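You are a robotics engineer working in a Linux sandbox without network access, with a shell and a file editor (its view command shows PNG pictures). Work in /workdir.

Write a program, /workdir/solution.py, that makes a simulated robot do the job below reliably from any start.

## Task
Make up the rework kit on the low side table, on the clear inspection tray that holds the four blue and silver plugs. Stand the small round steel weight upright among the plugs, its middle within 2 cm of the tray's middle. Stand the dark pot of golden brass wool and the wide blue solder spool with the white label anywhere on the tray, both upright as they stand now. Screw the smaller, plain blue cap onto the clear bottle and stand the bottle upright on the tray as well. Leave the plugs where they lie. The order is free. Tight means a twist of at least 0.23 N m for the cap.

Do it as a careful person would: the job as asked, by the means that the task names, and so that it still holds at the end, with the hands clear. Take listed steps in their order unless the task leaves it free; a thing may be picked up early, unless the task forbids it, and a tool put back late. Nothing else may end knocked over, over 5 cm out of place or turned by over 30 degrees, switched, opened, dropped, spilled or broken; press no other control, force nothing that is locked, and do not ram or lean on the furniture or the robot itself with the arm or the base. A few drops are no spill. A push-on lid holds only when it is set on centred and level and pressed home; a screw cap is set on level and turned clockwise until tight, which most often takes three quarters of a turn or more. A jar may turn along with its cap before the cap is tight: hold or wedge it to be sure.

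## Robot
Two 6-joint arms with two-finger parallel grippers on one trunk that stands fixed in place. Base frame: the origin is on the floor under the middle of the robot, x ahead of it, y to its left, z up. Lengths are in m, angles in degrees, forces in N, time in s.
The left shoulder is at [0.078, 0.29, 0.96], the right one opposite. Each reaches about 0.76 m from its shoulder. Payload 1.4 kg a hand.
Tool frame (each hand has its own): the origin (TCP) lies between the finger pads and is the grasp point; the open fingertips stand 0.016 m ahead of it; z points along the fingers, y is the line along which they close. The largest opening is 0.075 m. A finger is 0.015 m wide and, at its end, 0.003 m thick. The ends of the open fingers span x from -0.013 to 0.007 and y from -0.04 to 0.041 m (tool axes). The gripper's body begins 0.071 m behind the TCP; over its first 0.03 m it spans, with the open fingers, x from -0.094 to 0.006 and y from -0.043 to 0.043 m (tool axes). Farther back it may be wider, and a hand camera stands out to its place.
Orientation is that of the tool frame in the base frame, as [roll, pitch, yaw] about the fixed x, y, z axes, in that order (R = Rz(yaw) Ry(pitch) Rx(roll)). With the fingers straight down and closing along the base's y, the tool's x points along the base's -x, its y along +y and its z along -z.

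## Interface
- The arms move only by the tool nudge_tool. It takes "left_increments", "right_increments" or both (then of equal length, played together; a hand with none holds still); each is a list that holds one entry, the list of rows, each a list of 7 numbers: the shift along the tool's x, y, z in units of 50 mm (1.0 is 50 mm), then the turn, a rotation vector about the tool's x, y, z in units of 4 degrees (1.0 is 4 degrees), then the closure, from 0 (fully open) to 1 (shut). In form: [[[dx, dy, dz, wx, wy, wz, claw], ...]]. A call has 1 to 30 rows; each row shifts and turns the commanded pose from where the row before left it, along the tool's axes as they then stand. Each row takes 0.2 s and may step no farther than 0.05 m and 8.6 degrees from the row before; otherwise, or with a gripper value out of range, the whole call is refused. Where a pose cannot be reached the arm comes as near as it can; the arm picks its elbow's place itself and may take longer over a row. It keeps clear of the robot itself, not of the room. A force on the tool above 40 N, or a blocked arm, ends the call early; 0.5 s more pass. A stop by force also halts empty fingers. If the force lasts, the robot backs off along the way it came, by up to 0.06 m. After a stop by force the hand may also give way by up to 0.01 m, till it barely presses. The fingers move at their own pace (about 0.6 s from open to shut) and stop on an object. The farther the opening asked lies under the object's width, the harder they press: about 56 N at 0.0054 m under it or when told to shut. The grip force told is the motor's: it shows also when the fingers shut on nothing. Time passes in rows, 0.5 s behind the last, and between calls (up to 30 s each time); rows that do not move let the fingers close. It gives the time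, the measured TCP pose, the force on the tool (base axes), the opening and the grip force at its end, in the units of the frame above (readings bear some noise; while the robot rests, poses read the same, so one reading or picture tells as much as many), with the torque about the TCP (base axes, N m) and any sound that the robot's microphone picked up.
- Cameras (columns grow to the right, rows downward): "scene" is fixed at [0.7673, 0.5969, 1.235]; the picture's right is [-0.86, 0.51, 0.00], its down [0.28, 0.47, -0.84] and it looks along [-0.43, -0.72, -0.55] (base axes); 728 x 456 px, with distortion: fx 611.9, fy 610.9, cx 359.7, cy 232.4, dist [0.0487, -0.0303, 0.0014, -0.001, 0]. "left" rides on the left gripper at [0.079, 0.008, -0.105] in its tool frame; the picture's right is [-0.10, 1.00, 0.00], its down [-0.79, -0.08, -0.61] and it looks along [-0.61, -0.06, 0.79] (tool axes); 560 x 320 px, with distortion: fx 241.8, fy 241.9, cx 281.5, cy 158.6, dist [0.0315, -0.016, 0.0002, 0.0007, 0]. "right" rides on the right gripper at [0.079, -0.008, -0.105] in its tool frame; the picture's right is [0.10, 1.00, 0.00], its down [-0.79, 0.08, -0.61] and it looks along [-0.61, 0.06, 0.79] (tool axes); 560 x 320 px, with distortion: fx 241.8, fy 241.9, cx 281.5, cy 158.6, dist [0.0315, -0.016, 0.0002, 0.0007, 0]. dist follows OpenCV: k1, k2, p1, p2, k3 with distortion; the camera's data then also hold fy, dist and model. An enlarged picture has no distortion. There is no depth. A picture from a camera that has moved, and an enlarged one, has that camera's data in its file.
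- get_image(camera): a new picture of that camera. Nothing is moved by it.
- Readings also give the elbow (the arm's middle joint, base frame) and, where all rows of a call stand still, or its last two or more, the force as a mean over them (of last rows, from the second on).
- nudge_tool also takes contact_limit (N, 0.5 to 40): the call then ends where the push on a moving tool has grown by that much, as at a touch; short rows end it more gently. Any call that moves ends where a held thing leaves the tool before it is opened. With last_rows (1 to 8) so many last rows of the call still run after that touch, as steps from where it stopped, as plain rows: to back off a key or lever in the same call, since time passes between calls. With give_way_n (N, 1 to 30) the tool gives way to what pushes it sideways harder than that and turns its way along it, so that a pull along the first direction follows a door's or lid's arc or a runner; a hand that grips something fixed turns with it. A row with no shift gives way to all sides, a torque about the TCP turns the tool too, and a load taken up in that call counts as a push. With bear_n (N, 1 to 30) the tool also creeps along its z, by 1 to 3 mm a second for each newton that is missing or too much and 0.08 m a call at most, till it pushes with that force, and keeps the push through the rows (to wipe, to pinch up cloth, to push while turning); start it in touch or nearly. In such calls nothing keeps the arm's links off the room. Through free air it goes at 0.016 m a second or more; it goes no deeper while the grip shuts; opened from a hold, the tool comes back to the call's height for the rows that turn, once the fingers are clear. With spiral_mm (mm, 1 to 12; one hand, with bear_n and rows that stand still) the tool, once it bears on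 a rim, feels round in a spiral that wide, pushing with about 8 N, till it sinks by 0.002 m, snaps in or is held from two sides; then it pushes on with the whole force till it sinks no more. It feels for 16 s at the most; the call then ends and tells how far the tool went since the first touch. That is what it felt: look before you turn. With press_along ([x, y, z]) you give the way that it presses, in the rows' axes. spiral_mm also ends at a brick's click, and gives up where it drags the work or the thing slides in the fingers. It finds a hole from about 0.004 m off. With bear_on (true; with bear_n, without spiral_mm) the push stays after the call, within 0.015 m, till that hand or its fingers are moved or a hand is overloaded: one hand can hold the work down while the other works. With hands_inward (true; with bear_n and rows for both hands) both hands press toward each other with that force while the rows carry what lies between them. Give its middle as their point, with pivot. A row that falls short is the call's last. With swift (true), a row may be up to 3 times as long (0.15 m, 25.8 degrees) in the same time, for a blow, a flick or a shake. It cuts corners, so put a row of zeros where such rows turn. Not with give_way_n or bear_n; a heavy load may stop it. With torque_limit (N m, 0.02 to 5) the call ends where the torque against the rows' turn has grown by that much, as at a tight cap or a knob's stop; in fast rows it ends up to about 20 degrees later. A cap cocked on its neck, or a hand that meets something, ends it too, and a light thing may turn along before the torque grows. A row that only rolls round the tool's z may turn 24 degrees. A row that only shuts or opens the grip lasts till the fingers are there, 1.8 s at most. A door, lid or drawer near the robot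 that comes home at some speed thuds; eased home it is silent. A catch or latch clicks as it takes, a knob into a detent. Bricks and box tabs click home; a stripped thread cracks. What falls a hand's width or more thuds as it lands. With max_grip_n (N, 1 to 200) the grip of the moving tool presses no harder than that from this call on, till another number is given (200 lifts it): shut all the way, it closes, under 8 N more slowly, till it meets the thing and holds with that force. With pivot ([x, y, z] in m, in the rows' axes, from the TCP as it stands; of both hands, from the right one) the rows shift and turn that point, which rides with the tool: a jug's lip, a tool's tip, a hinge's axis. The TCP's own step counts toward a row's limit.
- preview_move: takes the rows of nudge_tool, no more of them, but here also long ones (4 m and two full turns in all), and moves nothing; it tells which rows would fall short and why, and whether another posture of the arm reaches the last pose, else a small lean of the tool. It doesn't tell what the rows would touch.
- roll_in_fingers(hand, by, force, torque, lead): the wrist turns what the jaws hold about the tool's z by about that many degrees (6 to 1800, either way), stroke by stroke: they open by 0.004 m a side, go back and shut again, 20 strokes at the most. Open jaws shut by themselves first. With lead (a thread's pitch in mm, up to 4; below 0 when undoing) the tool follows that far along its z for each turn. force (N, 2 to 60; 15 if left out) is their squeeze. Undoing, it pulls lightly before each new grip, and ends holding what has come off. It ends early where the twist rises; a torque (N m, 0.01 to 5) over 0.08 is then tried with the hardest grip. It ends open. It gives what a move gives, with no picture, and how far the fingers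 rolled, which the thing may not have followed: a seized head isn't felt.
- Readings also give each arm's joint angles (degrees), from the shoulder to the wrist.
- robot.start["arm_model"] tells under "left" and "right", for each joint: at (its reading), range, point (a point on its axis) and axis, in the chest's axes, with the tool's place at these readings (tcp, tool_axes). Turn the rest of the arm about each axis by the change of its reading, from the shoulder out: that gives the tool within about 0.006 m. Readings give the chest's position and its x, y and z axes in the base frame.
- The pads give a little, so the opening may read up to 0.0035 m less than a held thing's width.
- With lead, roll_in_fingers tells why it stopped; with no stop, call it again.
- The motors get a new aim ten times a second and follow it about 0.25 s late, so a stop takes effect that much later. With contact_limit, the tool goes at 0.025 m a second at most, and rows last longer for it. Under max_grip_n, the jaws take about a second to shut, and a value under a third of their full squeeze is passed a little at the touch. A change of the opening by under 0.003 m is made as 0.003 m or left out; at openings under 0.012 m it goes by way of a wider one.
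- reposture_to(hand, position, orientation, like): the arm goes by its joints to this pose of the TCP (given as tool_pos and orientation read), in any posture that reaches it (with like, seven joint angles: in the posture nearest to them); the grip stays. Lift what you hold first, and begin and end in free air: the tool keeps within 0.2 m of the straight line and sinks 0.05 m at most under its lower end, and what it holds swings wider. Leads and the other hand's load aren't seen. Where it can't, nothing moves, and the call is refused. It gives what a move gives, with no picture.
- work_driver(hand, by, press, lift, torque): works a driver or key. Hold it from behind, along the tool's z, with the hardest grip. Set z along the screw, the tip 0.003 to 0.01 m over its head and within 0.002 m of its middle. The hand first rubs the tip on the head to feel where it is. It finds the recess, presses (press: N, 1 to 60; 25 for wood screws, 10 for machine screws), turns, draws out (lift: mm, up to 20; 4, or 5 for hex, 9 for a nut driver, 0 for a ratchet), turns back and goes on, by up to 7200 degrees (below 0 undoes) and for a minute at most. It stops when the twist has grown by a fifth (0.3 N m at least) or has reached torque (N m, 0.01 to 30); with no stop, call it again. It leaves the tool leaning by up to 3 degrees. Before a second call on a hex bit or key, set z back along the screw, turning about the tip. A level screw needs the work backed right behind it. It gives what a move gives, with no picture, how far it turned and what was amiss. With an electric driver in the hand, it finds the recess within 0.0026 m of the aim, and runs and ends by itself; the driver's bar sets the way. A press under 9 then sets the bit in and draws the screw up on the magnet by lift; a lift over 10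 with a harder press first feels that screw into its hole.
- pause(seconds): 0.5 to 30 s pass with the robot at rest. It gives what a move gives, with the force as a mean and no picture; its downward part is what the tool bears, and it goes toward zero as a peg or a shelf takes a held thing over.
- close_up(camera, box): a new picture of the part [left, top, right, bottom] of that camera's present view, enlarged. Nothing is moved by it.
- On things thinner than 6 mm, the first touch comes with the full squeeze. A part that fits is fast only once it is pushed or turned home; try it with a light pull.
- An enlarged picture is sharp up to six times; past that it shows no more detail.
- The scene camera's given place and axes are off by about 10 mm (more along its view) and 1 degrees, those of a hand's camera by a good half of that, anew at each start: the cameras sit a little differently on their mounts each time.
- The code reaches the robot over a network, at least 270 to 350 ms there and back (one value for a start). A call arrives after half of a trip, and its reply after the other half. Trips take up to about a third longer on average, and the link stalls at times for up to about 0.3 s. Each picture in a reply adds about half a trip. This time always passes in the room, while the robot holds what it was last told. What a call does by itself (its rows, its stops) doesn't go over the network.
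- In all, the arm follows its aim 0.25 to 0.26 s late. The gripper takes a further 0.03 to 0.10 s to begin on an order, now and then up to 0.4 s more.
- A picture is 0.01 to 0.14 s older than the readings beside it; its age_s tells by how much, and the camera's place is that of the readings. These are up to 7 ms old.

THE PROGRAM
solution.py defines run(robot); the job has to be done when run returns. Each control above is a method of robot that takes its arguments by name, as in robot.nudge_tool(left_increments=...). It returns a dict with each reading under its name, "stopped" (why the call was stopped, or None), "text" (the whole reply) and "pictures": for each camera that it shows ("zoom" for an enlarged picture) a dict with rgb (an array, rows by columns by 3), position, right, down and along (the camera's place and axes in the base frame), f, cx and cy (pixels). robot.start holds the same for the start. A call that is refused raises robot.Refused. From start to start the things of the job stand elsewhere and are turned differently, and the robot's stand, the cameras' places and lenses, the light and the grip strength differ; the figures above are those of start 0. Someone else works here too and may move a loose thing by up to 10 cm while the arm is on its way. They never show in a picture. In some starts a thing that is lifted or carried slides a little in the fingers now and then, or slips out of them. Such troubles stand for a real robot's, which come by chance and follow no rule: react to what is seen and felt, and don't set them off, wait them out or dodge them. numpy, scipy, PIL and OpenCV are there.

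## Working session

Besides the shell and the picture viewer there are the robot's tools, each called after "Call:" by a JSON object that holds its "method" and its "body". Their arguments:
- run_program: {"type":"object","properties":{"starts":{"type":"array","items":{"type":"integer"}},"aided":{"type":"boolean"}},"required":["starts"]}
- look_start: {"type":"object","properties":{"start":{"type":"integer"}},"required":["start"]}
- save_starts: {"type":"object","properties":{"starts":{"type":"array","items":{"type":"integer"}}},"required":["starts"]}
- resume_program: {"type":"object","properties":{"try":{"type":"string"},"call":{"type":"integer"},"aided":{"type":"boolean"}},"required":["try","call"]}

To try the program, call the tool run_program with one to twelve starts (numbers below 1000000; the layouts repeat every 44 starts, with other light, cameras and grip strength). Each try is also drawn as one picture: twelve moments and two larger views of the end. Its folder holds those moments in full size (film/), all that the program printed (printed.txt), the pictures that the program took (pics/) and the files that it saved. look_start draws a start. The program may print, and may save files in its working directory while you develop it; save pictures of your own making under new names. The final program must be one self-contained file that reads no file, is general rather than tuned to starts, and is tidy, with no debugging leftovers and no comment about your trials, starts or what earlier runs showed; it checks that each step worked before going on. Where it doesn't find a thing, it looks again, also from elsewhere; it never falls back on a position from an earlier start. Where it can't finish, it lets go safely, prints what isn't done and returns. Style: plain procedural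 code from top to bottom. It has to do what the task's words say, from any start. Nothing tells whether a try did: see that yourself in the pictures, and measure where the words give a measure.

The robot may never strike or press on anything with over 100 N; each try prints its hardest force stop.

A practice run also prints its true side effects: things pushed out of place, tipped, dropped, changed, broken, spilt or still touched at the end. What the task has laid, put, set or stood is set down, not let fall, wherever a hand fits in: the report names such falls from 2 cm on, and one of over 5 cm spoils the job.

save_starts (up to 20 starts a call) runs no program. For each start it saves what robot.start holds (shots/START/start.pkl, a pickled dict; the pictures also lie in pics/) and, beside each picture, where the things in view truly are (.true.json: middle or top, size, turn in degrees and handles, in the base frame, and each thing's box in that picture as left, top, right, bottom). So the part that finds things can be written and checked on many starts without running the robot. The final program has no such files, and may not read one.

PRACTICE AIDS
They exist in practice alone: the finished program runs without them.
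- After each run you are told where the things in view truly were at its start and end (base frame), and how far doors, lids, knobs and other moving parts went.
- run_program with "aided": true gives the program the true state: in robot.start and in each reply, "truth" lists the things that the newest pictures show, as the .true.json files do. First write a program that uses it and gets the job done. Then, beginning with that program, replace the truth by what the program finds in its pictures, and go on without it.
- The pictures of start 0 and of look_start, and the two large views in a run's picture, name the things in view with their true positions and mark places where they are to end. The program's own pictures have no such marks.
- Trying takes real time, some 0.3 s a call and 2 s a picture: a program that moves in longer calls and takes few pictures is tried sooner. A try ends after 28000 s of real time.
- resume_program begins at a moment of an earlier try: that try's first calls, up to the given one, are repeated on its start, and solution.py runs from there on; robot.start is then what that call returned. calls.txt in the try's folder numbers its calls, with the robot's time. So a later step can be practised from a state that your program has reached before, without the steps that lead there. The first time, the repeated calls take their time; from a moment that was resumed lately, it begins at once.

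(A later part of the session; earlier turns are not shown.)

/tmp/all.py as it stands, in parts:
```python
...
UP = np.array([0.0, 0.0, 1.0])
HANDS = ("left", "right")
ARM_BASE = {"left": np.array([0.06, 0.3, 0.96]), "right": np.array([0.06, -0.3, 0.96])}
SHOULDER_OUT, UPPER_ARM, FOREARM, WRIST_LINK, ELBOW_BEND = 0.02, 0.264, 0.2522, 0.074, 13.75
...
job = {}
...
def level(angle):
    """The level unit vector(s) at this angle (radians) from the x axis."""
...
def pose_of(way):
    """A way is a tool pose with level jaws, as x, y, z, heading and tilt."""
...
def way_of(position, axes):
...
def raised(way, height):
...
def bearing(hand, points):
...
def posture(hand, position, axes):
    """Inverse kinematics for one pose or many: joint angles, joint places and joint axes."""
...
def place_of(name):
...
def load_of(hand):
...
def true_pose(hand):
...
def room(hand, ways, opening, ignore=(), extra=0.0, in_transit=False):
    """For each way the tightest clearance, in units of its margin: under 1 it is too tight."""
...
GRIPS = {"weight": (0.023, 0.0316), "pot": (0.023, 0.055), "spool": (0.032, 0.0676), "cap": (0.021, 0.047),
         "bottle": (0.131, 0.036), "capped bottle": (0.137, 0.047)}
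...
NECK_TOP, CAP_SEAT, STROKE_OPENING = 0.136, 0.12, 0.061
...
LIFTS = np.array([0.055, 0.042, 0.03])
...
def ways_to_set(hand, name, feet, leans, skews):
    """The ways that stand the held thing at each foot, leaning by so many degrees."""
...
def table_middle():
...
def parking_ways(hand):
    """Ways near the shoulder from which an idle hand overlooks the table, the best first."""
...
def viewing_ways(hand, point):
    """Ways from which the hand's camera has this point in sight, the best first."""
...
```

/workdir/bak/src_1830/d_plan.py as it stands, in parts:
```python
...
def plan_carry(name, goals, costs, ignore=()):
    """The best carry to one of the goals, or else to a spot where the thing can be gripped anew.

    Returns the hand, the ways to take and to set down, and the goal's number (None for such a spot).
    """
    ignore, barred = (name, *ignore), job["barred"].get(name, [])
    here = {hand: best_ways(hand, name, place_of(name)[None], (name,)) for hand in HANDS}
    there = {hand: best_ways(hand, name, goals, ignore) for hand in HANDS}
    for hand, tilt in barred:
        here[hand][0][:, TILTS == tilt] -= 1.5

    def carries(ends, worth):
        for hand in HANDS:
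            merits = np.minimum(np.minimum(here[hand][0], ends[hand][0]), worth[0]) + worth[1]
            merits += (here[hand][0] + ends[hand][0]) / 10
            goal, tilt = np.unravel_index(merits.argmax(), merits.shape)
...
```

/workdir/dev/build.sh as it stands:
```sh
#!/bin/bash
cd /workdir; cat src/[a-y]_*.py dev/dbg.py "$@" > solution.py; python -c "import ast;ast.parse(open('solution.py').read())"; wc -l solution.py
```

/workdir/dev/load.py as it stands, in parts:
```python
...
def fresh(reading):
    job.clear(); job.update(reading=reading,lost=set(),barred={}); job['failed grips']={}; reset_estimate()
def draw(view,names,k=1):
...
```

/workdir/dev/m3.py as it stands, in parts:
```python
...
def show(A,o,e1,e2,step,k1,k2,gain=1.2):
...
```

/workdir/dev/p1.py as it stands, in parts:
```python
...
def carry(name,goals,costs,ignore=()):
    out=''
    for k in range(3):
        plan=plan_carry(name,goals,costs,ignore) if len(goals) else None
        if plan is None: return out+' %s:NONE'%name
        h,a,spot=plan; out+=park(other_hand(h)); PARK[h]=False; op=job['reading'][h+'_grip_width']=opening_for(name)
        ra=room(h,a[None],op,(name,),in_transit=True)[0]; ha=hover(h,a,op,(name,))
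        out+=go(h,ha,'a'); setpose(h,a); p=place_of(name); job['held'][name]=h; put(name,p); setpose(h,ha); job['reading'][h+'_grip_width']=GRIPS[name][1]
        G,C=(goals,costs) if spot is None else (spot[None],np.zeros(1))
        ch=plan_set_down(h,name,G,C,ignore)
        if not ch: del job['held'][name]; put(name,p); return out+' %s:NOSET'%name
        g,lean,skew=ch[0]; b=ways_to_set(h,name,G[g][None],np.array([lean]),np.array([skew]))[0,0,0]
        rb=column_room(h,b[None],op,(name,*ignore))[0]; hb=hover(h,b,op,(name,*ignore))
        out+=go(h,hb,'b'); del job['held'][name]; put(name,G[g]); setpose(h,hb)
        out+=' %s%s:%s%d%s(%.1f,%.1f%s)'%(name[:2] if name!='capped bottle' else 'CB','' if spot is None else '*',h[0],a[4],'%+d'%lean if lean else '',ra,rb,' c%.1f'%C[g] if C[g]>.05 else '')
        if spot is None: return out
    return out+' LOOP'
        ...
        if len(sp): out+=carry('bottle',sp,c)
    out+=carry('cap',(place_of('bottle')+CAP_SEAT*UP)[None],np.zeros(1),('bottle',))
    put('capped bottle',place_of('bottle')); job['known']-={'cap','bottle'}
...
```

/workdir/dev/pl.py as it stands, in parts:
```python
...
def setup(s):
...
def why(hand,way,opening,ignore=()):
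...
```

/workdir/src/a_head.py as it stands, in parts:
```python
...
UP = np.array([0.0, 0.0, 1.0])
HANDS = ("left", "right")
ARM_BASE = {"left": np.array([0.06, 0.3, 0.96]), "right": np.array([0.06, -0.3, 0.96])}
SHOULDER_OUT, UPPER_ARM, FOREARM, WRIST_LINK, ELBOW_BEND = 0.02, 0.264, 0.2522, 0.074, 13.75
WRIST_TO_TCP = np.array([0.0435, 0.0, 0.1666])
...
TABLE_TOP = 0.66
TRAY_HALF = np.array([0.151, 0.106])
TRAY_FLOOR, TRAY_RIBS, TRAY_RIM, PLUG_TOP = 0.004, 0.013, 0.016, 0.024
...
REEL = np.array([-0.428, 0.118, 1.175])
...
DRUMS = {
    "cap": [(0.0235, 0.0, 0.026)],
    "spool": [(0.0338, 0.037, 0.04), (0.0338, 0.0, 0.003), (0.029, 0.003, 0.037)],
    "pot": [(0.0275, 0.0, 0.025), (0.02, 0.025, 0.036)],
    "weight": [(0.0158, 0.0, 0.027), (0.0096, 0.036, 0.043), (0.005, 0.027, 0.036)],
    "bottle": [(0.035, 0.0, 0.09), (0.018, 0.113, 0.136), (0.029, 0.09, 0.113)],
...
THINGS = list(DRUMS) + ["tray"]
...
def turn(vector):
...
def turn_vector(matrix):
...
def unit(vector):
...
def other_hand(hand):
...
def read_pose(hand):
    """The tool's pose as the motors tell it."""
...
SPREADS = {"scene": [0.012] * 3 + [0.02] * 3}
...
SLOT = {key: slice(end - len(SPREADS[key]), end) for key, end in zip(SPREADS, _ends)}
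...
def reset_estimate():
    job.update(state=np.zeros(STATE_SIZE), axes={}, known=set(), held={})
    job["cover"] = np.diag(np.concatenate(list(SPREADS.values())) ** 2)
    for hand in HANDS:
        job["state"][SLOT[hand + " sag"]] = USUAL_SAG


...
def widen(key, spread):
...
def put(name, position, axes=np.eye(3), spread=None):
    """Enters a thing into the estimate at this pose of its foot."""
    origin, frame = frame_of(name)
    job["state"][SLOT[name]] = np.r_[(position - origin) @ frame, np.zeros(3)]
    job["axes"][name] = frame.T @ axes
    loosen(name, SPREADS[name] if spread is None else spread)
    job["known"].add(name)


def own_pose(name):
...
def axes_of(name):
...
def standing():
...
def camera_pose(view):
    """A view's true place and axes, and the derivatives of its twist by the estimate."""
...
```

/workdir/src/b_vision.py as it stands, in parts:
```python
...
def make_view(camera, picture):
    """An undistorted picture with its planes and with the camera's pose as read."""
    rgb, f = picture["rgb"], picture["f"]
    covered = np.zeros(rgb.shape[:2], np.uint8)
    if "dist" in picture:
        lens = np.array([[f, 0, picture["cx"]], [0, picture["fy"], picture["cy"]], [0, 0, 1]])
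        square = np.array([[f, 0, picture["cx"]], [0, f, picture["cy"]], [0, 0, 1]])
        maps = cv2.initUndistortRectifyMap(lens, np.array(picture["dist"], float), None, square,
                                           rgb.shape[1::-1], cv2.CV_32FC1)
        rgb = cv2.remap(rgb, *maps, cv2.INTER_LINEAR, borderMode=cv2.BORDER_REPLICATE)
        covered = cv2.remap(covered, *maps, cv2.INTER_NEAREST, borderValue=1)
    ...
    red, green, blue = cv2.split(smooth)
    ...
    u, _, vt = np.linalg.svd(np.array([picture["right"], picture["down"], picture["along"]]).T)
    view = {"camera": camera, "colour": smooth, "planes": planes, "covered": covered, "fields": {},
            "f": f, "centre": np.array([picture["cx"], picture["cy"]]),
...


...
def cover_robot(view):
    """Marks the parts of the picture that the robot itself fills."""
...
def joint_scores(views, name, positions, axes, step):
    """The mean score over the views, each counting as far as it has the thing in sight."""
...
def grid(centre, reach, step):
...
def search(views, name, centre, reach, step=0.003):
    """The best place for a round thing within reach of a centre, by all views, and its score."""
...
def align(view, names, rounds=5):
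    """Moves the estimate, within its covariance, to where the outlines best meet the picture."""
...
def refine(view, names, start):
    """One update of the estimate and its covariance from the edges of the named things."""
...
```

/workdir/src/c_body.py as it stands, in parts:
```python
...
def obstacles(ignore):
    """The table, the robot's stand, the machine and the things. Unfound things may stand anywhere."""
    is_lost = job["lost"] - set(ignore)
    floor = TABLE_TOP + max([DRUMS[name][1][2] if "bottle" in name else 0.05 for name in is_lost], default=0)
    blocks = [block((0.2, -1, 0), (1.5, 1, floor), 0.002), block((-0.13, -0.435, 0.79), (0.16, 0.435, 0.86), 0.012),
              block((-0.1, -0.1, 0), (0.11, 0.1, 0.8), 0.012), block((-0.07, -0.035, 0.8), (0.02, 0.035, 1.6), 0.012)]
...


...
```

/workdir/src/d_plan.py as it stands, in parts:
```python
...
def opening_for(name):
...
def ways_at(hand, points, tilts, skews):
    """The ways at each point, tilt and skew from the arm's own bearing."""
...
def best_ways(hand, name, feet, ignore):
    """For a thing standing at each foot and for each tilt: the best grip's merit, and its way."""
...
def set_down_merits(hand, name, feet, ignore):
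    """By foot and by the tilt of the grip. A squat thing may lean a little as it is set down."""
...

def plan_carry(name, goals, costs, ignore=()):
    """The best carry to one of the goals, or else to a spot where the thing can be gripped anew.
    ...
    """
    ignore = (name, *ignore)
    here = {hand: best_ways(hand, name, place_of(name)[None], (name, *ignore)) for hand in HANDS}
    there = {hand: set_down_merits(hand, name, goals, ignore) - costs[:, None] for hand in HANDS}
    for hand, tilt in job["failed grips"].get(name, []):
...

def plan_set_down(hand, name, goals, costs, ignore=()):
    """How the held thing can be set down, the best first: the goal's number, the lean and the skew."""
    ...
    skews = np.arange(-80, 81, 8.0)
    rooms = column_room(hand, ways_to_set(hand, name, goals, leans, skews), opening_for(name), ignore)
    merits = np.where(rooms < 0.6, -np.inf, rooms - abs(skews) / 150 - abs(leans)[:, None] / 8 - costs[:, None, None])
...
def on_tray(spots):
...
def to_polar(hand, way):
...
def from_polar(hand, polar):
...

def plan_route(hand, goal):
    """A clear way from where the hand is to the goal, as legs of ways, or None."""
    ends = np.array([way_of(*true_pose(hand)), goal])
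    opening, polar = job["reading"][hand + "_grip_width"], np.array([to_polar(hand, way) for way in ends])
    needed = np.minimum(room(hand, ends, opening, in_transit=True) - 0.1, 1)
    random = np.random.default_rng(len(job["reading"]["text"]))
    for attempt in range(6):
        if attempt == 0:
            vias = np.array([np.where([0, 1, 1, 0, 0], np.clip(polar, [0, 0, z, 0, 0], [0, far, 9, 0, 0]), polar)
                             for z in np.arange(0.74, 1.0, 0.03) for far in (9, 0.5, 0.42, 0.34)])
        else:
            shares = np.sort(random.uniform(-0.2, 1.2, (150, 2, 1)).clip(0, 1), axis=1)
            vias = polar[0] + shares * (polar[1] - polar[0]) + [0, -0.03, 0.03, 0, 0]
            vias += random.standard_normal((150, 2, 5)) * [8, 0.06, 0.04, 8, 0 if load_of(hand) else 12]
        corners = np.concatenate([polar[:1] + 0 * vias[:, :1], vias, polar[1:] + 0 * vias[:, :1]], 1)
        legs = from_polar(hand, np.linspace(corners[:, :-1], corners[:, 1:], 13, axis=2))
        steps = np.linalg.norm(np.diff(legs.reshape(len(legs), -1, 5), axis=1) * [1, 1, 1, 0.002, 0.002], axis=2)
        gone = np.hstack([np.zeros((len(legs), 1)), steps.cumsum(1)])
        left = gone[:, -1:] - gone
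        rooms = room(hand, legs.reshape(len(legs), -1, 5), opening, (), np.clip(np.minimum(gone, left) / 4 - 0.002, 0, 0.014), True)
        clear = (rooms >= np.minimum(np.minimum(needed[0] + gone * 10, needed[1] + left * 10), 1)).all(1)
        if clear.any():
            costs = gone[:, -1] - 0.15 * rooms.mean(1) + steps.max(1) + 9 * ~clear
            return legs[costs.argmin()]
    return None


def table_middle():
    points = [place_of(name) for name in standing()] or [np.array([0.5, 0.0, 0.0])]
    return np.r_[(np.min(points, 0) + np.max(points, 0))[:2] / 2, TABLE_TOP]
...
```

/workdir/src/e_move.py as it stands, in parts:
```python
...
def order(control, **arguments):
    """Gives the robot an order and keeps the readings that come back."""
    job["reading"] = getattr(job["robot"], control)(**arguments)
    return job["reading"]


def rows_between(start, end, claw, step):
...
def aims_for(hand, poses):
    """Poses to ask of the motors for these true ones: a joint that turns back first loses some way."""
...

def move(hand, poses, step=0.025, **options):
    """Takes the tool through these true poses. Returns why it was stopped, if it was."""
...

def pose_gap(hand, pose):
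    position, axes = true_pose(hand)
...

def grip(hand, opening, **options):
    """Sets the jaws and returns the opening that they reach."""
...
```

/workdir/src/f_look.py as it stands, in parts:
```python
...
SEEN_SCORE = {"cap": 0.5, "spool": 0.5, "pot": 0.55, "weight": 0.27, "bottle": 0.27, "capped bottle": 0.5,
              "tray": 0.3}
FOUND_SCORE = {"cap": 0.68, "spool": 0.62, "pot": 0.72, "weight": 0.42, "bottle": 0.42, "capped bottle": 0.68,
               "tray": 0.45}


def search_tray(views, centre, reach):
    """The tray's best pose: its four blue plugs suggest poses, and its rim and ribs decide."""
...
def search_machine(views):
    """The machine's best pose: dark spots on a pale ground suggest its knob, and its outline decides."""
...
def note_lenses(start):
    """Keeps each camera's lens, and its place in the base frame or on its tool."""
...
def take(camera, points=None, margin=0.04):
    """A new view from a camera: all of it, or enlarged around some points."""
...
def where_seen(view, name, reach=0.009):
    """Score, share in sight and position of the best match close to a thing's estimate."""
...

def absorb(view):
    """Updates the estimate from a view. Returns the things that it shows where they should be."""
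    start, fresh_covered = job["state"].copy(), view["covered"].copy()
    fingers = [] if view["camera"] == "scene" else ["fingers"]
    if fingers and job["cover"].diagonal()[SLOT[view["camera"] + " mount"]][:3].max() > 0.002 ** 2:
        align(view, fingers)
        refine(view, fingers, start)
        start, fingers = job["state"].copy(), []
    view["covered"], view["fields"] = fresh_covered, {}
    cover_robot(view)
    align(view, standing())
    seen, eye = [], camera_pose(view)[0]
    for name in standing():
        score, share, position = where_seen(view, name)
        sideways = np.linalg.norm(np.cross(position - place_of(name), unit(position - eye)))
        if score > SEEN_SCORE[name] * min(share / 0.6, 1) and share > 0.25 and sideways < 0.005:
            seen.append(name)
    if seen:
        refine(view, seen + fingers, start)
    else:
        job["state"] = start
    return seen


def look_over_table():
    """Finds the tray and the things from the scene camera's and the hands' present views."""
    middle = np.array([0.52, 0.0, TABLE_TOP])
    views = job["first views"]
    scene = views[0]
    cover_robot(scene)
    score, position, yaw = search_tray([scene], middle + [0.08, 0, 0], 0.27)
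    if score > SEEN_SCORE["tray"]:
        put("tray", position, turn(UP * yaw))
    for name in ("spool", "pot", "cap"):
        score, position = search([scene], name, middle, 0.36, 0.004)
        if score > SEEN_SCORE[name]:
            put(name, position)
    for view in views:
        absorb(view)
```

```bash
cd /workdir; python - <<'E'
p='src/d_plan.py'; s=open(p).read()
a=s.index('def plan_route'); b=s.index('def table_middle')
s=s[:a]+'''def plan_route(hand, goal):
    """A clear route of three legs from where the hand is to the goal, as a row of ways, or None."""
    ends = np.array([way_of(*true_pose(hand)), goal])
    opening, polar = job["reading"][hand + "_grip_width"], np.array([to_polar(hand, way) for way in ends])
    needed = np.minimum(room(hand, ends, opening, in_transit=True) - 0.1, 1)
    spread = np.array([8, 0.05, 0.035, 10, 0 if load_of(hand) else 10])
    vias = np.array([np.clip(polar, [-180, 0, z, -180, -90], [180, far, 2, 180, 90])
                     for z in np.arange(0.72, 1.0, 0.03) for far in (1, 0.5, 0.42, 0.34)])
    vias = np.concatenate([vias, [polar[0] + [[1 / 3], [2 / 3]] * (polar[1] - polar[0])]])
    for attempt in range(12):
        corners = np.concatenate([polar[:1] + 0 * vias[:, :1], vias, polar[1:] + 0 * vias[:, :1]], 1)
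        routes = from_polar(hand, np.linspace(corners[:, :-1], corners[:, 1:], 12, axis=2)).reshape(len(vias), -1, 5)
        steps = np.linalg.norm(np.diff(routes, axis=1, prepend=routes[:, :1]) * [1, 1, 1, 0.002, 0.002], axis=2)
        gone = steps.cumsum(1)
        left = gone[:, -1:] - gone
        rooms = room(hand, routes, opening, (), np.clip(np.minimum(gone, left) / 5 - 0.003, 0, 0.012), True)
        lack = np.maximum(np.minimum(np.minimum(needed[0] + gone * 5, needed[1] + left * 5), 1) - rooms, 0)
        costs = gone[:, -1] - 0.1 * rooms.mean(1) + steps.max(1) + lack.max(1) + 3 * lack.mean(1)
        fine = lack.max(1) < 0.05 * attempt + 0.01
        if attempt and fine.any():
            return routes[np.where(fine, costs, np.inf).argmin()]
        elite, noise = vias[np.argsort(costs)[:5]], job["random"].standard_normal((40, 2, 5))
        shares = np.sort(job["random"].uniform(-0.2, 1.2, (15, 2, 5)).clip(0, 1), axis=1)
        vias = np.concatenate([elite, np.tile(elite, (8, 1, 1)) + noise * spread * np.linspace(0.2, 1, 40)[:, None, None],
                               polar[0] + shares * (polar[1] - polar[0]) + noise[:15] * spread + [0, -0.03, 0.03, 0, 0]])
    return None


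'''+s[b:]
s=s.replace('def plan_carry(name, goals, costs, ignore=()):','def plan_carry(name, goals, costs):')
s=s.replace('''    ignore = (name, *ignore)
    here = {hand: best_ways(hand, name, place_of(name)[None], (name, *ignore)) for hand in HANDS}
    there = {hand: set_down_merits(hand, name, goals, ignore) - costs[:, None] for hand in HANDS}''','''    here = {hand: best_ways(hand, name, place_of(name)[None], (name,)) for hand in HANDS}
    there = {hand: set_down_merits(hand, name, goals, (name,)) - costs[:, None] for hand in HANDS}''')
s=s.replace('def plan_set_down(hand, name, goals, costs, ignore=()):','def plan_set_down(hand, name, goals, costs):').replace('leans, skews), opening_for(name), ignore)','leans, skews), opening_for(name), ())')
open(p,'w').write(s)
p='dev/p1.py'; s=open(p).read()
s=s.replace('plan_carry(name,goals,costs,ignore)','plan_carry(name,goals,costs)').replace('plan_set_down(h,name,G,C,ignore)','plan_set_down(h,name,G,C)').replace(",np.zeros(1),('bottle',))",",np.zeros(1))")
open(p,'w').write(s)
E
cd dev; sed -i "s/job\['failed grips'\]={}/job['failed grips']={}; job['random']=np.random.default_rng(0)/" load.py
cat > p4.py <<'E'
from pl import *
T=setup(16); job['known']={'tray'}
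for h in HANDS:
    foot=on_tray(np.array([0,0,.013])); foot=foot-.01*level(np.radians(bearing(h,foot)))
    W=ways_at(h,(foot+.023*UP)[None],np.array([51,56,61.]),np.array([-26,-12,0,12.]))[0]
    print(h,np.linalg.norm((foot-ARM_BASE[h])[:2]))
    for row in W: print('     ',row[0,4],*[why(h,w,.05)+'|'+why(h,raised(w,.03),.05)+'  ' for w in row])
for t in (46,51,56,61,66,72,80):
  for z in (.683,.70,.8):
    W=np.array([[.06+r,.3,z,0,t] for r in np.arange(.3,.8,.001)]); a=posture('left',*pose_of(W))[0]; ok=(a[:,2]>ELBOW_BEND+10)&(a[:,3]>-82); print(t,z,W[ok][[0,-1],0]*1e3-60,(W[a[:,2]>ELBOW_BEND+1][-1,0]*1e3-60).round(),end=' | ')
  print()
E
export OMP_NUM_THREADS=1 OPENBLAS_NUM_THREADS=1; python p4.py; timeout 300 python p1.py 0 0 3 7 19 21 37 41
```

```text
left 0.7044403404063911
      51.0 0.0:J3|0.0:J3   0.0:J3|0.0:J3   0.0:J3|0.0:J3   0.0:J3|0.0:J3  
      56.0 0.0:J3|0.0:J3   0.0:J3|0.0:J3   0.0:J3|1.2:J3   0.0:J3|0.0:J3  
      61.0 -1.1:o22/s-17|0.0:J3   -2.8:o22/s-16|2.4:J3   -0.8:o22/s-14|2.8:J3   1.7:J3|2.3:o12/s-2  
right 0.6337584950895795
      51.0 1.9:o13/s-1|0.5:o13/s-1   1.3:o13/s-1|-0.1:o13/s-1   0.7:o13/s-1|-0.7:o13/s-1   0.2:o13/s-1|-1.3:o13/s-1  
      56.0 2.6:o13/s-1|1.3:o13/s-1   1.9:o13/s-1|0.7:o13/s-1   1.3:o13/s-1|0.0:o13/s-1   0.5:o14/s-1|-0.8:o13/s-1  
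      61.0 2.1:o0/s-17|2.2:o13/s-2   2.1:o0/s-17|1.3:o13/s-2   2.0:o13/s-1|0.5:o13/s-2   -0.5:o22/s-15|-0.1:o14/s-1  
46 0.683 [300. 671.] 673.0 | 46 0.7 [300. 673.] 675.0 | 46 0.8 [300. 675.] 677.0 | 
51 0.683 [323. 685.] 687.0 | 51 0.7 [311. 688.] 690.0 | 51 0.8 [300. 693.] 695.0 | 
56 0.683 [366. 698.] 700.0 | 56 0.7 [354. 701.] 703.0 | 56 0.8 [300. 709.] 711.0 | 
61 0.683 [409. 708.] 710.0 | 61 0.7 [399. 712.] 714.0 | 61 0.8 [300. 723.] 725.0 | 
66 0.683 [451. 717.] 719.0 | 66 0.7 [443. 721.] 723.0 | 66 0.8 [343. 735.] 737.0 | 
72 0.683 [500. 723.] 725.0 | 72 0.7 [494. 728.] 730.0 | 72 0.8 [416. 747.] 749.0 | 
80 0.683 [560. 726.] 728.0 | 80 0.7 [555. 732.] 734.0 | 80 0.8 [502. 758.] 760.0 | 
0  we:l40 po:l15(2.5,2.5 c0.1) sp:l40 ca:r0(2.5,2.3) Hr2.6/76/12 -40..-100 CB:l61 13s
3  we:l46 po:l0(2.5,2.5 c0.2) sp:l46 [34] bo:r40(2.5,2.5 c0.6) ca:r15(1.8,2.2) Hr2.9/76/26 -20..-80 CB:r61 18s
7  we:l40 po:l30(2.5,2.5 c0.2) sp:l51(2.5,2.5 c0.2) [11] bo:r66(2.3,2.5 c0.5) ca:r15(2.4,2.2) Hr2.5/72/12 -50..-80 CB:l72+2 15s
19  we:r56(2.1,1.0) po:l51(2.5,2.5 c1.6) sp:r56(2.5,1.1) ca:r0(2.5,2.3) Hr3.0/80/0 -40..-100 CB:l80 10s
21  we:r56(2.1,1.0) po:l46(2.5,2.5 c1.4) sp:r51(2.5,1.1 c0.3) [34] bo:l46(2.5,2.5 c0.2) ca:r0(2.5,2.3) Hr3.1/76/0 -50..-90 CB:l80(2.5,2.4) 19s
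37  we:l56+3(2.1,1.5) po:l40(2.5,2.5 c4.1) sp:l56+6(1.6,2.4 c3.4) [30] bo:l51(1.3,2.5 c0.5) ca:l46 Hl3.2/80/0 100..40 capped bottle:NONE 18s
41  we:l56(2.1,1.1 c1.0) po:l40(2.5,2.5 c1.7) sp:r56(2.5,1.1) [5] bo:r30(2.5,2.5 c0.4) ca:l46 Hr1.8/76/0 -70..-110 CB:l80 12s
```

```bash
cd /workdir; python - <<'E'
p='src/e_move.py'; s=open(p).read()
s=s.replace('''    job["reading"] = getattr(job["robot"], control)(**arguments)
    return job["reading"]
''','''    reading = job["reading"] = getattr(job["robot"], control)(**arguments)
    for name, hand in list(job["held"].items()):
        if reading[hand + "_grip_width"] < 0.006:
            print(f"The {name} has slipped out of the {hand} hand.")
            position = place_of(name)
            del job["held"][name]
            put(name, np.r_[position[:2], TABLE_TOP])
            mark_lost(name)
    return reading


def mark_lost(name):
    job["lost"][name] = place_of(name)
    job["known"].discard(name)


def jolt(hand, distance):
    """The farther an arm has moved, the less the estimate of its errors still holds."""
    slot, kept = SLOT[hand + " play"], np.exp(-distance / 0.06)
    job["state"][slot] *= kept
    job["cover"][slot, :] *= kept
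    job["cover"][:, slot] *= kept
    widen(hand + " play", SPREADS[hand + " play"] * np.sqrt(1 - kept ** 2))
    widen(hand + " joints", np.full(6, np.radians(0.2) * np.sqrt(distance)))
''')
a=s.index('def move('); b=s.index('def pose_gap')
s=s[:a]+'''def play(hand, rows, **options):
    """Runs rows on one arm. Returns why they were stopped, if they were."""
    stopped = None
    for first in range(0, len(rows), 30):
        stopped = stopped or order("nudge_tool", **{hand + "_increments": [rows[first:first + 30]]}, **options)["stopped"]
    jolt(hand, (np.linalg.norm(np.array(rows)[:, :6] * np.repeat([0.05, 0.01], 3), axis=1)).sum())
    if stopped:
        job["lean"][hand] = np.zeros(6)
    return stopped


def move(hand, ways, step=0.025, **options):
    """Takes the tool through these ways. Returns why it was stopped, if it was."""
    aims = [read_pose(hand)] + aims_for(hand, [pose_of(way) for way in ways])
    return play(hand, [row for pair in zip(aims, aims[1:]) for row in rows_between(*pair, job["claw"][hand], step)], **options)


def shift(hand, vector, step=0.006):
    """Shifts the commanded pose, wherever the tool itself has got to."""
    position, axes = true_pose(hand)
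    return play(hand, rows_between((position, axes), (position + vector, axes), job["claw"][hand], step))


def settle(hand, way, within, tries=5):
    """Corrects for the joints' friction and sag till the tool is at this way."""
    for attempt in range(tries + 1):
        (position, axes), (aim, aim_axes) = true_pose(hand), pose_of(way)
        if np.linalg.norm((aim - position) * [1, 1, 0.5]) < within and np.linalg.norm(turn_vector(aim_axes.T @ axes)) < 0.02:
            return True
        if attempt == tries or move(hand, [way]):
            return False


def travel(hand, way):
    """Takes the hand to a way along a clear route. Tells whether it got there."""
    route = plan_route(hand, way)
    if route is None:
        return False
    gone = np.linalg.norm(np.diff(route, axis=0, prepend=route[:1]) * [1, 1, 1, 0.004, 0.004], axis=1).cumsum()
    stations = np.linspace(0, gone[-1], int(gone[-1] / 0.018) + 2)[1:]
    return not move(hand, np.column_stack([np.interp(stations, gone, column) for column in route.T]))


def park(hand):
    """Draws a hand back to where it is out of the way and overlooks the table."""
    ways = parking_ways(hand)
    there = np.linalg.norm((ways[:8] - way_of(*true_pose(hand))) * [1, 1, 1, 0.003, 0.003], axis=1).min() < 0.04
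    return there or any(travel(hand, way) for way in ways[:4])


'''+s[s.index('def grip('):]
open(p,'w').write(s)

p='src/c_body.py'; s=open(p).read()
s=s.replace('''    is_lost = job["lost"] - set(ignore)
    floor = TABLE_TOP + max([DRUMS[name][1][2] if "bottle" in name else 0.05 for name in is_lost], default=0)
''','''    floor = TABLE_TOP + max([0.146 if "bottle" in name else 0.06 for name in job["lost"]], default=0)
''')
open(p,'w').write(s)
p='src/a_head.py'; s=open(p).read()
s=s.replace('known=set(), held={})','known=set(), held={}, lost={})').replace('''    job["known"].add(name)
''','''    job["known"].add(name)
    job["lost"].pop(name, None)
''').replace('HANDS = ("left", "right")\n','HANDS = ("left", "right")\nCAMERAS = ("scene", *HANDS)\n')
open(p,'w').write(s)

p='src/f_look.py'; s=open(p).read()
a=s.index('def absorb(')
s=s[:a]+'''def absorb(view):
    """Updates the estimate from a view. Returns the things that it shows where they should be."""
    start, names = job["state"].copy(), [name for name in THINGS if name in job["known"]]
    fingers = [] if view["camera"] == "scene" else ["fingers"]
    view["covered"], view["fields"] = view["border"].copy(), {}
    if fingers and job["cover"].diagonal()[SLOT[view["camera"] + " mount"]][:3].max() > 0.002 ** 2:
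        align(view, fingers)
        refine(view, fingers, start)
        start, fingers = job["state"].copy(), []
    view["fields"] = {}
    cover_robot(view)
    if not names:
        return set()
    align(view, names)
    seen, eye = [], camera_pose(view)[0]
    for name in names:
        score, share, position = where_seen(view, name)
        sideways = np.linalg.norm(np.cross(position - place_of(name), unit(position - eye)))
        if score > SEEN_SCORE[name] * min(share / 0.6, 1) and share > 0.25 and sideways < 0.005:
            seen.append(name)
    if seen:
        refine(view, seen + fingers, start)
    else:
        job["state"] = start
    return set(seen)


def take_all(points=None, margin=0.07):
    """Views from all cameras, enlarged around these points or else around all that is on the table."""
    if points is None:
        corners = [(a * TRAY_HALF[0], b * TRAY_HALF[1], 0) for a in (-1, 1) for b in (-1, 1)]
        points = [place_of(name) + z * UP for name in job["known"] for z in (0, 0.08)] + list(job["lost"].values())
        points += list(on_tray(np.array(corners))) if "tray" in job["known"] else []
    return [take(camera, points, margin) for camera in CAMERAS]


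def search_near(views, name, centre, reach):
    """The best score, position and axes of a thing that stands on the table or in the tray."""
    if name == "tray":
        score, position, yaw = search_tray(views, centre, reach)
        return score, position, turn(UP * yaw)
    return (*search(views, name, np.r_[centre[:2], TABLE_TOP], reach), np.eye(3))


def enter(views, name, position, axes):
    """Enters a thing that has been found, and fits it to the views."""
    put(name, position, axes, [0.008, 0.008, 0.0003, 0.002, 0.002, 0.03 if name == "tray" else 0.002])
    if position[2] < TABLE_TOP + TRAY_FLOOR / 2:
        job["table points"].append(position)
    for view in views:
        absorb(view)


def review():
    """Looks with all cameras, and follows up what is no longer where it was.

    Returns the things that each camera saw in their places, and whether all is as it was.
    """
    views = take_all()
    seen, unchanged = {view["camera"]: absorb(view) for view in views}, True
    for name in standing():
        position, axes = place_of(name), axes_of(name)
        here = joint_scores(views, name, grid(position, 0.003, 0.0015), axes, 0.003).max()
        if here > FOUND_SCORE[name]:
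            continue
        score, elsewhere, axes = search_near(views, name, position, 0.12)
        in_sight = sum(where_seen(view, name)[1] > 0.6 for view in views)
        if score > max(FOUND_SCORE[name], here + 0.1) and np.linalg.norm(elsewhere - position) > 0.005:
            print(f"The {name} has moved.")
            enter(views, name, elsewhere, axes)
        elif in_sight > 1 and not any(name in names for names in seen.values()):
            print(f"The {name} is no longer where it was.")
            mark_lost(name)
        else:
            continue
        unchanged = False
    return seen, unchanged


def search_lost(views, strictness):
    """Searches the views for all that is lost: where it was last seen, then all over the table."""
    for name in [name for name in SEARCH_ORDER if name in job["lost"]]:
        least = SEEN_SCORE[name] + strictness * (FOUND_SCORE[name] - SEEN_SCORE[name])
        score, position, axes = search_near(views, name, job["lost"][name], 0.3 if name == "tray" else 0.36)
        if score > least:
            enter(views, name, position, axes)


def find_lost():
    """Looks for all that is lost, from ever more places."""
    views = []
    for attempt in range(7):
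        if not job["lost"]:
            return
        if attempt:
            hand, point = HANDS[attempt % 2], next(iter(job["lost"].values()))
            park(other_hand(hand))
            point = point + (attempt > 2) * 0.12 * level(np.array(1.6 * attempt))
            any(travel(hand, way) for way in viewing_ways(hand, point)[:4])
        views = views[-4:] + ([take(hand)] if attempt else take_all(margin=0.16))
        for view in views[-1 if attempt else 0:]:
            absorb(view)
        search_lost(views, 1 - attempt / 8)


def survey(start):
    """Finds the machine, the tray and the things, and the errors of the arms and cameras."""
    note_lenses(start)
    views = [make_view(camera, start["pictures"][camera]) for camera in CAMERAS]
    cover_robot(views[0])
    job["lost"] = {name: np.array([0.55, -0.02, TABLE_TOP]) for name in ("tray", "spool", "pot", "cap")}
    for name in list(job["lost"]):
        score, position, axes = search_near(views[:1], name, job["lost"][name], 0.3 if name == "tray" else 0.36)
        if score > SEEN_SCORE[name]:
            put(name, position, axes)
    for view in views:
        absorb(view)
    # Leaning about its own place, a hand draws its wrist back from whatever may hang above the table.
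    starts = {hand: way_of(*true_pose(hand)) for hand in HANDS}
    for headings in ((-20, -5), (-40, -35), (5, 25)):
        for hand, heading in zip(HANDS, headings):
            move(hand, [np.r_[starts[hand][:3] - 0.03 * UP, heading, 30]])
        for hand in HANDS:
            views.append(take(hand))
            absorb(views[-1])
        score, position, yaw = search_machine(views)
        job["machine"] = position, turn(UP * yaw)
        if score > MACHINE_SCORE:
            break
    job["table points"] = [place_of(name) for name in standing()]
    job["lost"].update(bottle=table_middle(), weight=table_middle())
    for hand in HANDS:
        park(hand)
    views += take_all(margin=0.16)
    for view in views[-3:]:
        absorb(view)
    search_lost(views[1:], 1)
    find_lost()
'''
s=s.replace('''               "tray": 0.45}
''','''               "tray": 0.45}
MACHINE_SCORE = 0.55
SEARCH_ORDER = ("tray", "spool", "pot", "cap", "capped bottle", "bottle", "weight")
''')
open(p,'w').write(s)
p='src/b_vision.py'; s=open(p).read()
s=s.replace('"covered": covered, "fields": {},','"border": covered, "covered": covered.copy(), "fields": {},')
open(p,'w').write(s)
E
cat > src/g_act.py <<'E'


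# ----------------------------------------------------------------------------------------------
# Taking things up and setting them down
# ----------------------------------------------------------------------------------------------
def hover_over(hand, way, opening, ignore):
    """The way from which to come straight down to this one: as high over it as there is room."""
    ways = np.array([raised(way, lift) for lift in LIFTS])
    return ways[np.minimum(room(hand, ways, opening, ignore, in_transit=True), 1.3).argmax()]


def rise(hand, opening, ignore):
    return move(hand, [hover_over(hand, way_of(*true_pose(hand)), opening, ignore)], 0.012)


def come_over(hand, name, way, opening):
    """Brings the open hand over a way at a thing, and sees that the thing is still there."""
    grip(hand, opening)
    hover = hover_over(hand, way, opening, (name,))
    drawn_back = hover - np.r_[0.04 * np.sin(np.radians(way[4])) * level(np.radians(way[3])), 0, 0]
    has_room_there = room(hand, drawn_back, opening, in_transit=True) > 1.2
    if not ((has_room_there and travel(hand, drawn_back)) or travel(hand, hover)):
        return False
    seen, unchanged = review()
    return unchanged and name in seen[hand]


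def come_down(hand, name, offset, opening):
    """Puts the open fingers around a thing. The offset is the way less the thing's foot."""
    def way():
        return offset + np.r_[place_of(name), 0, 0]

    clear = max(DRUMS[name][0][2] + 0.018 - offset[2], 0.02)
    lift = min(clear, hover_over(hand, way(), opening, (name,))[2] - way()[2])
    if move(hand, [raised(way(), lift + 0.006), raised(way(), lift)], 0.012):
        return False
    absorb(take(hand))
    settle(hand, raised(way(), lift - 0.002), 0.0015, 3)
    if move(hand, [raised(way(), 0.002)], 0.008):
        return False
    absorb(take(hand))
    settle(hand, way(), 0.002, 2)
    return np.linalg.norm(true_pose(hand)[0] - way()[:3]) < 0.006


def take_up(hand, name, way):
    """Grips a thing and lifts it. Tells whether the hand holds it."""
    offset, opening = way - np.r_[place_of(name), 0, 0], opening_for(name)
    if not come_over(hand, name, way, opening):
        return False
    if come_down(hand, name, offset, opening) and abs(grip(hand, 0) - GRIPS[name][1]) < 0.006:
        (position, axes), foot = true_pose(hand), place_of(name)
        job["held"][name] = hand
        put(name, foot + axes[:, 1] * ((position - foot) @ axes[:, 1]), np.eye(3), [0.002, 0.001, 0.002, 0.01, 0.02, 0.01])
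    else:
        grip(hand, opening)
        widen(name, [0.003, 0.003, 0, 0, 0, 0])
    rise(hand, opening, (name,))
    return name in job["held"]


def feet_on(anchor, spots):
    """Spots given in the frame of the tray or of the bottle, or else in the base frame."""
    return place_of(anchor) + spots @ axes_of(anchor).T if anchor else spots


def bring_over(hand, name, anchor, spots, costs):
    """Carries the held thing over one of the spots. Returns that spot, the lean and the skew."""
    for _ in range(3):
        for goal, lean, skew in plan_set_down(hand, name, feet_on(anchor, spots), costs):
            way = way_to_set(hand, name, feet_on(anchor, spots[goal]), lean, skew)
            if travel(hand, hover_over(hand, way, opening_for(name), ())):
                break
            if name not in job["held"]:
                return None
        else:
            return None
        widen(name, [0.003, 0.0005, 0.003, 0.005, 0.05, 0.005])
        _, unchanged = review()
        if job["lost"] or name not in job["held"]:
            return None
        if unchanged:
            return spots[goal], lean, skew
    return None


def way_to_set(hand, name, foot, lean, skew):
    return ways_to_set(hand, name, foot[None], np.array([lean]), np.array([skew]))[0, 0, 0]


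def let_go(hand, name, foot, spread):
    """Opens the fingers and lifts them off a thing that now stands at this foot."""
    del job["held"][name]
    put(name, foot, np.eye(3), spread)
    grip(hand, opening_for(name))
    rise(hand, opening_for(name), (name,))


def set_down(hand, name, anchor, spots, costs):
    """Stands the held thing on one of the spots. Tells whether it did."""
    choice = bring_over(hand, name, anchor, spots, costs)
    if choice is None:
        return False
    spot, lean, skew = choice

    def way(height):
        return way_to_set(hand, name, feet_on(anchor, spot) + height * UP, lean, skew)

    for height in (0.027, 0.006):
        move(hand, [way(height + 0.002)], 0.008)
        if name not in job["held"]:
            return False
        absorb(take(hand))
        settle(hand, way(height), 0.002, 2)
    # The arm is soft: the thing stands once the hand no longer follows its aim downward.
    for _ in range(6):
        if name not in job["held"]:
            return False
        before = true_pose(hand)[0][2]
        shift(hand, -0.004 * UP)
        if before - true_pose(hand)[0][2] < 0.0012:
            break
    if name in job["held"]:
        foot = np.r_[place_of(name)[:2], feet_on(anchor, spot)[2]]
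        let_go(hand, name, foot, [0.003, 0.003, 0.001, 0.002, 0.002, 0.002])
    return name in job["known"]


def carry(name, anchor, spots, costs):
    """One carry of a thing to one of the spots, or to where it can be gripped anew on the way."""
    plan = plan_carry(name, feet_on(anchor, spots), costs) if len(spots) else None
    if plan is None:
        return False
    hand, way, midway = plan
    if not take_up(hand, name, way):
        job["failed grips"].setdefault(name, []).append((hand, way[4]))
        return False
    if midway is not None:
        return set_down(hand, name, None, midway[None], np.zeros(1))
    return seat_cap(hand) if anchor == "bottle" else set_down(hand, name, anchor, spots, costs)
E
cat > src/h_cap.py <<'E'


# ----------------------------------------------------------------------------------------------
# Capping the bottle
# ----------------------------------------------------------------------------------------------
def look_at_neck():
    for view in take_all([place_of("bottle") + z * UP for z in (0.11, 0.16)], 0.035):
        absorb(view)


def seat_cap(hand):
    """Lowers the held cap over the bottle's neck and lets go of it there."""
    choice = bring_over(hand, "cap", "bottle", NECK_TOP * UP[None], np.zeros(1))
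    if choice is None:
        return False

    def way(height):
        return way_to_set(hand, "cap", place_of("bottle") + (NECK_TOP + height) * UP, 0.0, choice[2])

    move(hand, [way(0.012)], 0.008)
    for attempt in range(12):
        if "cap" not in job["held"]:
            return False
        look_at_neck()
        aside = (attempt > 2) * 0.0012 * level(np.array(2.4 * attempt))
        settle(hand, way(0.004) + np.r_[aside, 0, 0], 0.0007, 6)
        trace("peck", hand)
        push = (place_of("cap") - place_of("bottle"))[2] - CAP_SEAT - 0.004
        move(hand, [raised(way_of(*true_pose(hand)), -push)], 0.003)
        trace("down", hand)
        if "cap" not in job["held"]:
            return False
        if (place_of("cap") - place_of("bottle"))[2] < NECK_TOP - 0.007:
            let_go(hand, "cap", place_of("bottle") + CAP_SEAT * UP, [0.002, 0.002, 0.003, 0.02, 0.02, 0.002])
            return True
        shift(hand, (push + 0.003) * UP)
        widen("bottle", [0.001, 0.001, 0, 0, 0, 0])
        widen("cap", [0.0005, 0.0002, 0.0005, 0.005, 0.02, 0.005])
    return False
E
cat > dev/dbg.py <<'E'


# ---- development only ----
import pickle, time
np.set_printoptions(linewidth=200, suppress=True, precision=1)
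NM={'test weight':'weight','brass wool pot':'pot','solder spool':'spool','brine bottle':'bottle','cap':'cap','parts tray':'tray','inspection machine take-up spool':'reel'}
LOG=[]; TRUTH={}
class Spy:
    def __init__(self, robot):
        self.robot=robot; self.start=robot.start; self.Refused=robot.Refused; self.n=0; self.note(robot.start)
    def note(self, r):
        for t in r.get('truth') or []:
            if t['name'] in NM: TRUTH[NM[t['name']]]=dict(t,n=self.n)
    def __getattr__(self, name):
        def f(**k):
            r=getattr(self.robot,name)(**k); self.n+=1; self.note(r)
            if r.get('stopped'): print('#%d STOP'%self.n,r['stopped'])
            if name!='close_up' and ('heard' in r['text'] or 'sound' in r['text']): print('#%d'%self.n,[l for l in r['text'].split('\n') if 'heard' in l or 'sound' in l])
            return r
        return f
def foot(name):
    t=TRUTH[name]; return np.array(t['centre'][:2]+[t['centre'][2]-t['size'][2]/2])
def errs():
    return ' '.join('%s%s'%(n[:3],((place_of(n)-foot(n.split()[-1]))*1e3).round().astype(int)) for n in THINGS if n in job['known'] and n.split()[-1] in TRUTH)
def tell(*names):
    for n in names:
        t=TRUTH[n]; print('   true',n,t['centre'],'yaw',t['yaw'],'tilt',t['tilt'],'age',job['robot'].n-t['n'])
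def state(hand,tag=''):
    r=job['reading']; p,R=true_pose(hand)
    print('#%d'%job['robot'].n,tag,hand,'tcp',p*1e3,'F',r[hand+'_contact_force'],'M',r[hand+'_moment'],'w',r[hand+'_grip_width'],r[hand+'_grasp_force'])
def trace(tag,hand):
    print('#%d'%job['robot'].n,tag,'cap-bottle',(place_of('cap')-place_of('bottle'))*1e3, 'true',(foot('cap')-foot('bottle'))*1e3 if TRUTH else '','F',job['reading'][hand+'_contact_force'])
def traced(name,show=None):
    f=globals()[name]
    def g(*a,**k):
        n=job['robot'].n; t=time.process_time(); r=f(*a,**k)
        print('#%d-%d %s(%s) -> %s %.0fs %s'%(n,job['robot'].n,name,' '.join(str(x) if isinstance(x,str) else str(x*[1e3,1e3,1e3,1,1]//1) for x in a if isinstance(x,str) or getattr(x,'shape',0)==(5,)),show(r) if show else r,time.process_time()-t,errs() if name in('review','survey') else ''))
        return r
    globals()[name]=g
traced('review',lambda r:'%s %s'%(r[1],' '.join(c[0]+':'+''.join(sorted(n[0] if n!='capped bottle' else 'B' for n in s)) for c,s in r[0].items())))
for _n in('survey','take_up','set_down','come_down','seat_cap','travel','find_lost'): traced(_n)
traced('search_machine',lambda r:'%.2f %s %.1f'%(r[0],(r[1]+turn(UP*r[2])@REEL)*1e3,np.degrees(r[2])))
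def begin(robot):
    job.clear(); job.update({'failed grips':{},'table points':[]},robot=Spy(robot),reading=robot.start,lean={h:np.zeros(6) for h in HANDS},claw={h:0.0 for h in HANDS},random=np.random.default_rng(0)); reset_estimate()
def snapshot(tag):
    pickle.dump({k:v for k,v in job.items() if k not in('robot','reading')},open(tag+'.pkl','wb')); print('snapshot',tag,'at call',job['robot'].n)
E
cat > dev/x4.py <<'E'
def run(robot):
    begin(robot); survey(robot.start); tell(*[n for n in ['reel'] if n in TRUTH]); snapshot('survey')
    carry('cap','bottle',CAP_SEAT*UP[None],np.zeros(1)); tell('cap','bottle')
    for h in HANDS: park(h)
    review(); tell('cap','bottle'); snapshot('seated')
E
dev/build.sh dev/x4.py
```

```text
1620 solution.py
```

Call:
{"method": "run_program", "body": {"starts": [0], "aided": true}}

```text
start 0: the program crashed; ended at 25 s after 9 calls; force stops 0; side effects: none; picture: runs/017_start0/film.png
truly, at the start (base frame, m): test weight middle [0.358, 0.105, 0.682], turned -55.0 degrees; parts tray middle [0.61, 0.019, 0.668], turned 90.0 degrees; brass wool pot middle [0.44, 0.107, 0.678], turned -159.0 degrees; solder spool middle [0.45, -0.006, 0.68], turned 180.0 degrees; brine bottle middle [0.383, -0.112, 0.728], turned -158.0 degrees; cap middle [0.35, 0.019, 0.673], turned 90.0 degrees; inspection machine take-up spool middle [0.649, 0.03, 1.175], turned to 0.0 degrees (shut 0.0, open 360.0); data plug middle [0.555, 0.059, 0.674], turned 180.0 degrees; data plug middle [0.555, -0.021, 0.674], turned 180.0 degrees
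truly, at the end (base frame, m): test weight middle [0.358, 0.105, 0.682], turned -55.0 degrees; parts tray middle [0.61, 0.019, 0.668], turned 90.0 degrees; brass wool pot middle [0.44, 0.107, 0.678], turned -159.0 degrees; solder spool middle [0.45, -0.006, 0.68], turned 180.0 degrees; brine bottle middle [0.383, -0.112, 0.728], turned -158.0 degrees; cap middle [0.35, 0.019, 0.673], turned 90.0 degrees
truly, parts that move: inspection machine take-up spool turns from 0 (shut) to 360 (open) degrees: 0 at the start, 0 to 0 on the way, 0 at the end
#4-4 search_machine() -> 0.90 [ 629.3   29.5 1175. ] -89.8 6s 
#4-5 travel(left [224. 343. 910. -50.  28.]) -> True 0s 
#5-6 travel(right [ 224. -257.  910.   50.   28.]) -> True 0s 
#9-9 find_lost() -> None 0s 
#0-9 survey() -> None 20s cap[-3 -2  0] spo[-4 -3  0] pot[-2 -4  1] wei[-2 -3  0] bot[-4 -3  0] tra[-5 -5  0]
Traceback (most recent call last):
  File "solution.py", line 1617, in run
    begin(robot); survey(robot.start); tell(*[n for n in ['reel'] if n in TRUTH]); snapshot('survey')
                                       ~~~~^^^^^^^^^^^^^^^^^^^^^^^^^^^^^^^^^^^^^^
  File "solution.py", line 1596, in tell
    t=TRUTH[n]; print('   true',n,t['centre'],'yaw',t['yaw'],'tilt',t['tilt'],'age',job['robot'].n-t['n'])
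                                                    ~^^^^^^^
KeyError: 'yaw'
```

```bash
cd /workdir; sed -i "s/'yaw',t\['yaw'\],'tilt',t\['tilt'\]/'yaw',t.get('yaw'),'tilt',t.get('tilt')/" dev/dbg.py; dev/build.sh dev/x4.py
```

```text
1620 solution.py
```

Call:
{"method": "run_program", "body": {"starts": [0], "aided": true}}

```text
start 0: the program ran to its end; ended at 125 s after 80 calls; force stops 0; side effects: none; picture: runs/018_start0/film.png
truly, at the start (base frame, m): test weight middle [0.358, 0.105, 0.682], turned -55.0 degrees; parts tray middle [0.61, 0.019, 0.668], turned 90.0 degrees; brass wool pot middle [0.44, 0.107, 0.678], turned -159.0 degrees; solder spool middle [0.45, -0.006, 0.68], turned 180.0 degrees; brine bottle middle [0.383, -0.112, 0.728], turned -158.0 degrees; cap middle [0.35, 0.019, 0.673], turned 90.0 degrees; inspection machine take-up spool middle [0.649, 0.03, 1.175], turned to 0.0 degrees (shut 0.0, open 360.0); data plug middle [0.555, 0.059, 0.674], turned 180.0 degrees; data plug middle [0.555, -0.021, 0.674], turned 180.0 degrees
truly, at the end (base frame, m): test weight middle [0.358, 0.105, 0.682], turned -55.0 degrees; parts tray middle [0.61, 0.019, 0.668], turned 90.0 degrees; brass wool pot middle [0.44, 0.107, 0.678], turned -159.0 degrees; solder spool middle [0.45, -0.006, 0.68], turned 180.0 degrees; brine bottle middle [0.382, -0.112, 0.728], turned -158.0 degrees; cap middle [0.382, -0.112, 0.793], turned 72.0 degrees
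truly, parts that move: inspection machine take-up spool turns from 0 (shut) to 360 (open) degrees: 0 at the start, 0 to 0 on the way, 0 at the end
#4-4 search_machine() -> 0.90 [ 626.3   32.7 1175. ] -89.6 6s 
#4-5 travel(left [224. 343. 910. -50.  28.]) -> True 0s 
#5-6 travel(right [ 224. -257.  910.   50.   28.]) -> True 1s 
#9-9 find_lost() -> None 0s 
#0-9 survey() -> None 19s cap[-3 -2  0] spo[-4 -3  0] pot[-3 -4  1] wei[-2 -3  0] bot[-5 -3  0] tra[-5 -5  0]
   true reel [0.649, 0.03, 1.175] yaw None tilt None age 5
snapshot survey at call 9
#10-11 travel(right [346.  16. 736.  47.   0.]) -> True 0s 
#11-14 review() -> True s:bcpstw l:cpstw r:cpstw 1s cap[-3 -3  0] spo[-4 -4  0] pot[-3 -4  1] wei[-2 -3  0] bot[-5 -3 -1] tra[-5 -6  0]
#14-19 come_down(right cap [ 0.  0. 21. 47.  0.]) -> True 0s 
#9-21 take_up(right cap [346.  16. 681.  47.   0.]) -> True 1s 
#21-22 travel(right [ 379. -115.  874.   30.    0.]) -> True 0s 
#22-25 review() -> True s:bcpstw l:bpstw r:bcpstw 1s cap[-4 -3 -1] spo[-4 -4  0] pot[-3 -5  1] wei[-2 -3  0] bot[-5 -3 -1] tra[-5 -6  0]
#31 peck cap-bottle [ -0.    0.6 139.5] true [  0.  -1. 139.] F [6.9, 3.4, -1.4]
#32 down cap-bottle [  1.5   1.4 135.1] true [  2.   0. 136.] F [3.1, 0.8, 7.9]
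#40 peck cap-bottle [ -0.3   0.5 139.9] true [ -1.  -1. 140.] F [-1.0, -1.2, 0.8]
#41 down cap-bottle [  1.9   1.9 135.5] true [  1.   0. 137.] F [-0.7, 0.3, 7.0]
#51 peck cap-bottle [  0.2   0.5 140. ] true [  0.  -1. 140.] F [1.4, 1.9, -1.5]
#52 down cap-bottle [  2.4   1.4 135.5] true [  2.   0. 137.] F [-1.2, -0.7, 6.4]
#62 peck cap-bottle [ -1.3  -0.5 140.2] true [ -1.  -2. 140.] F [-2.4, -2.2, -0.4]
#63 down cap-bottle [  2.    1.4 135.4] true [  1.   0. 137.] F [1.7, 0.4, 8.3]
#73 peck cap-bottle [ -2.3  -0.  141.1] true [ -2.  -2. 141.] F [-2.6, -2.8, -2.3]
#74 down cap-bottle [ -1.    1.1 125.5] true [  0.  -1. 126.] F [-3.7, -1.1, 1.8]
#21-76 seat_cap(right) -> True 4s 
   true cap [0.382, -0.112, 0.793] yaw 72.0 tilt 0 age 0
   true bottle [0.382, -0.112, 0.728] yaw -158.0 tilt 0 age 0
#76-77 travel(right [ 230. -300.  910.   49.   28.]) -> True 0s 
#77-80 review() -> True s:bcpstw l:bcpstw r:bcptw 0s cap[-4 -3  0] spo[-4 -4  0] pot[-3 -4  1] wei[-3 -3  0] bot[-5 -4 -1] tra[-5 -6  0]
   true cap [0.382, -0.112, 0.793] yaw 72.0 tilt 0 age 0
   true bottle [0.382, -0.112, 0.728] yaw -158.0 tilt 0 age 0
snapshot seated at call 80
```

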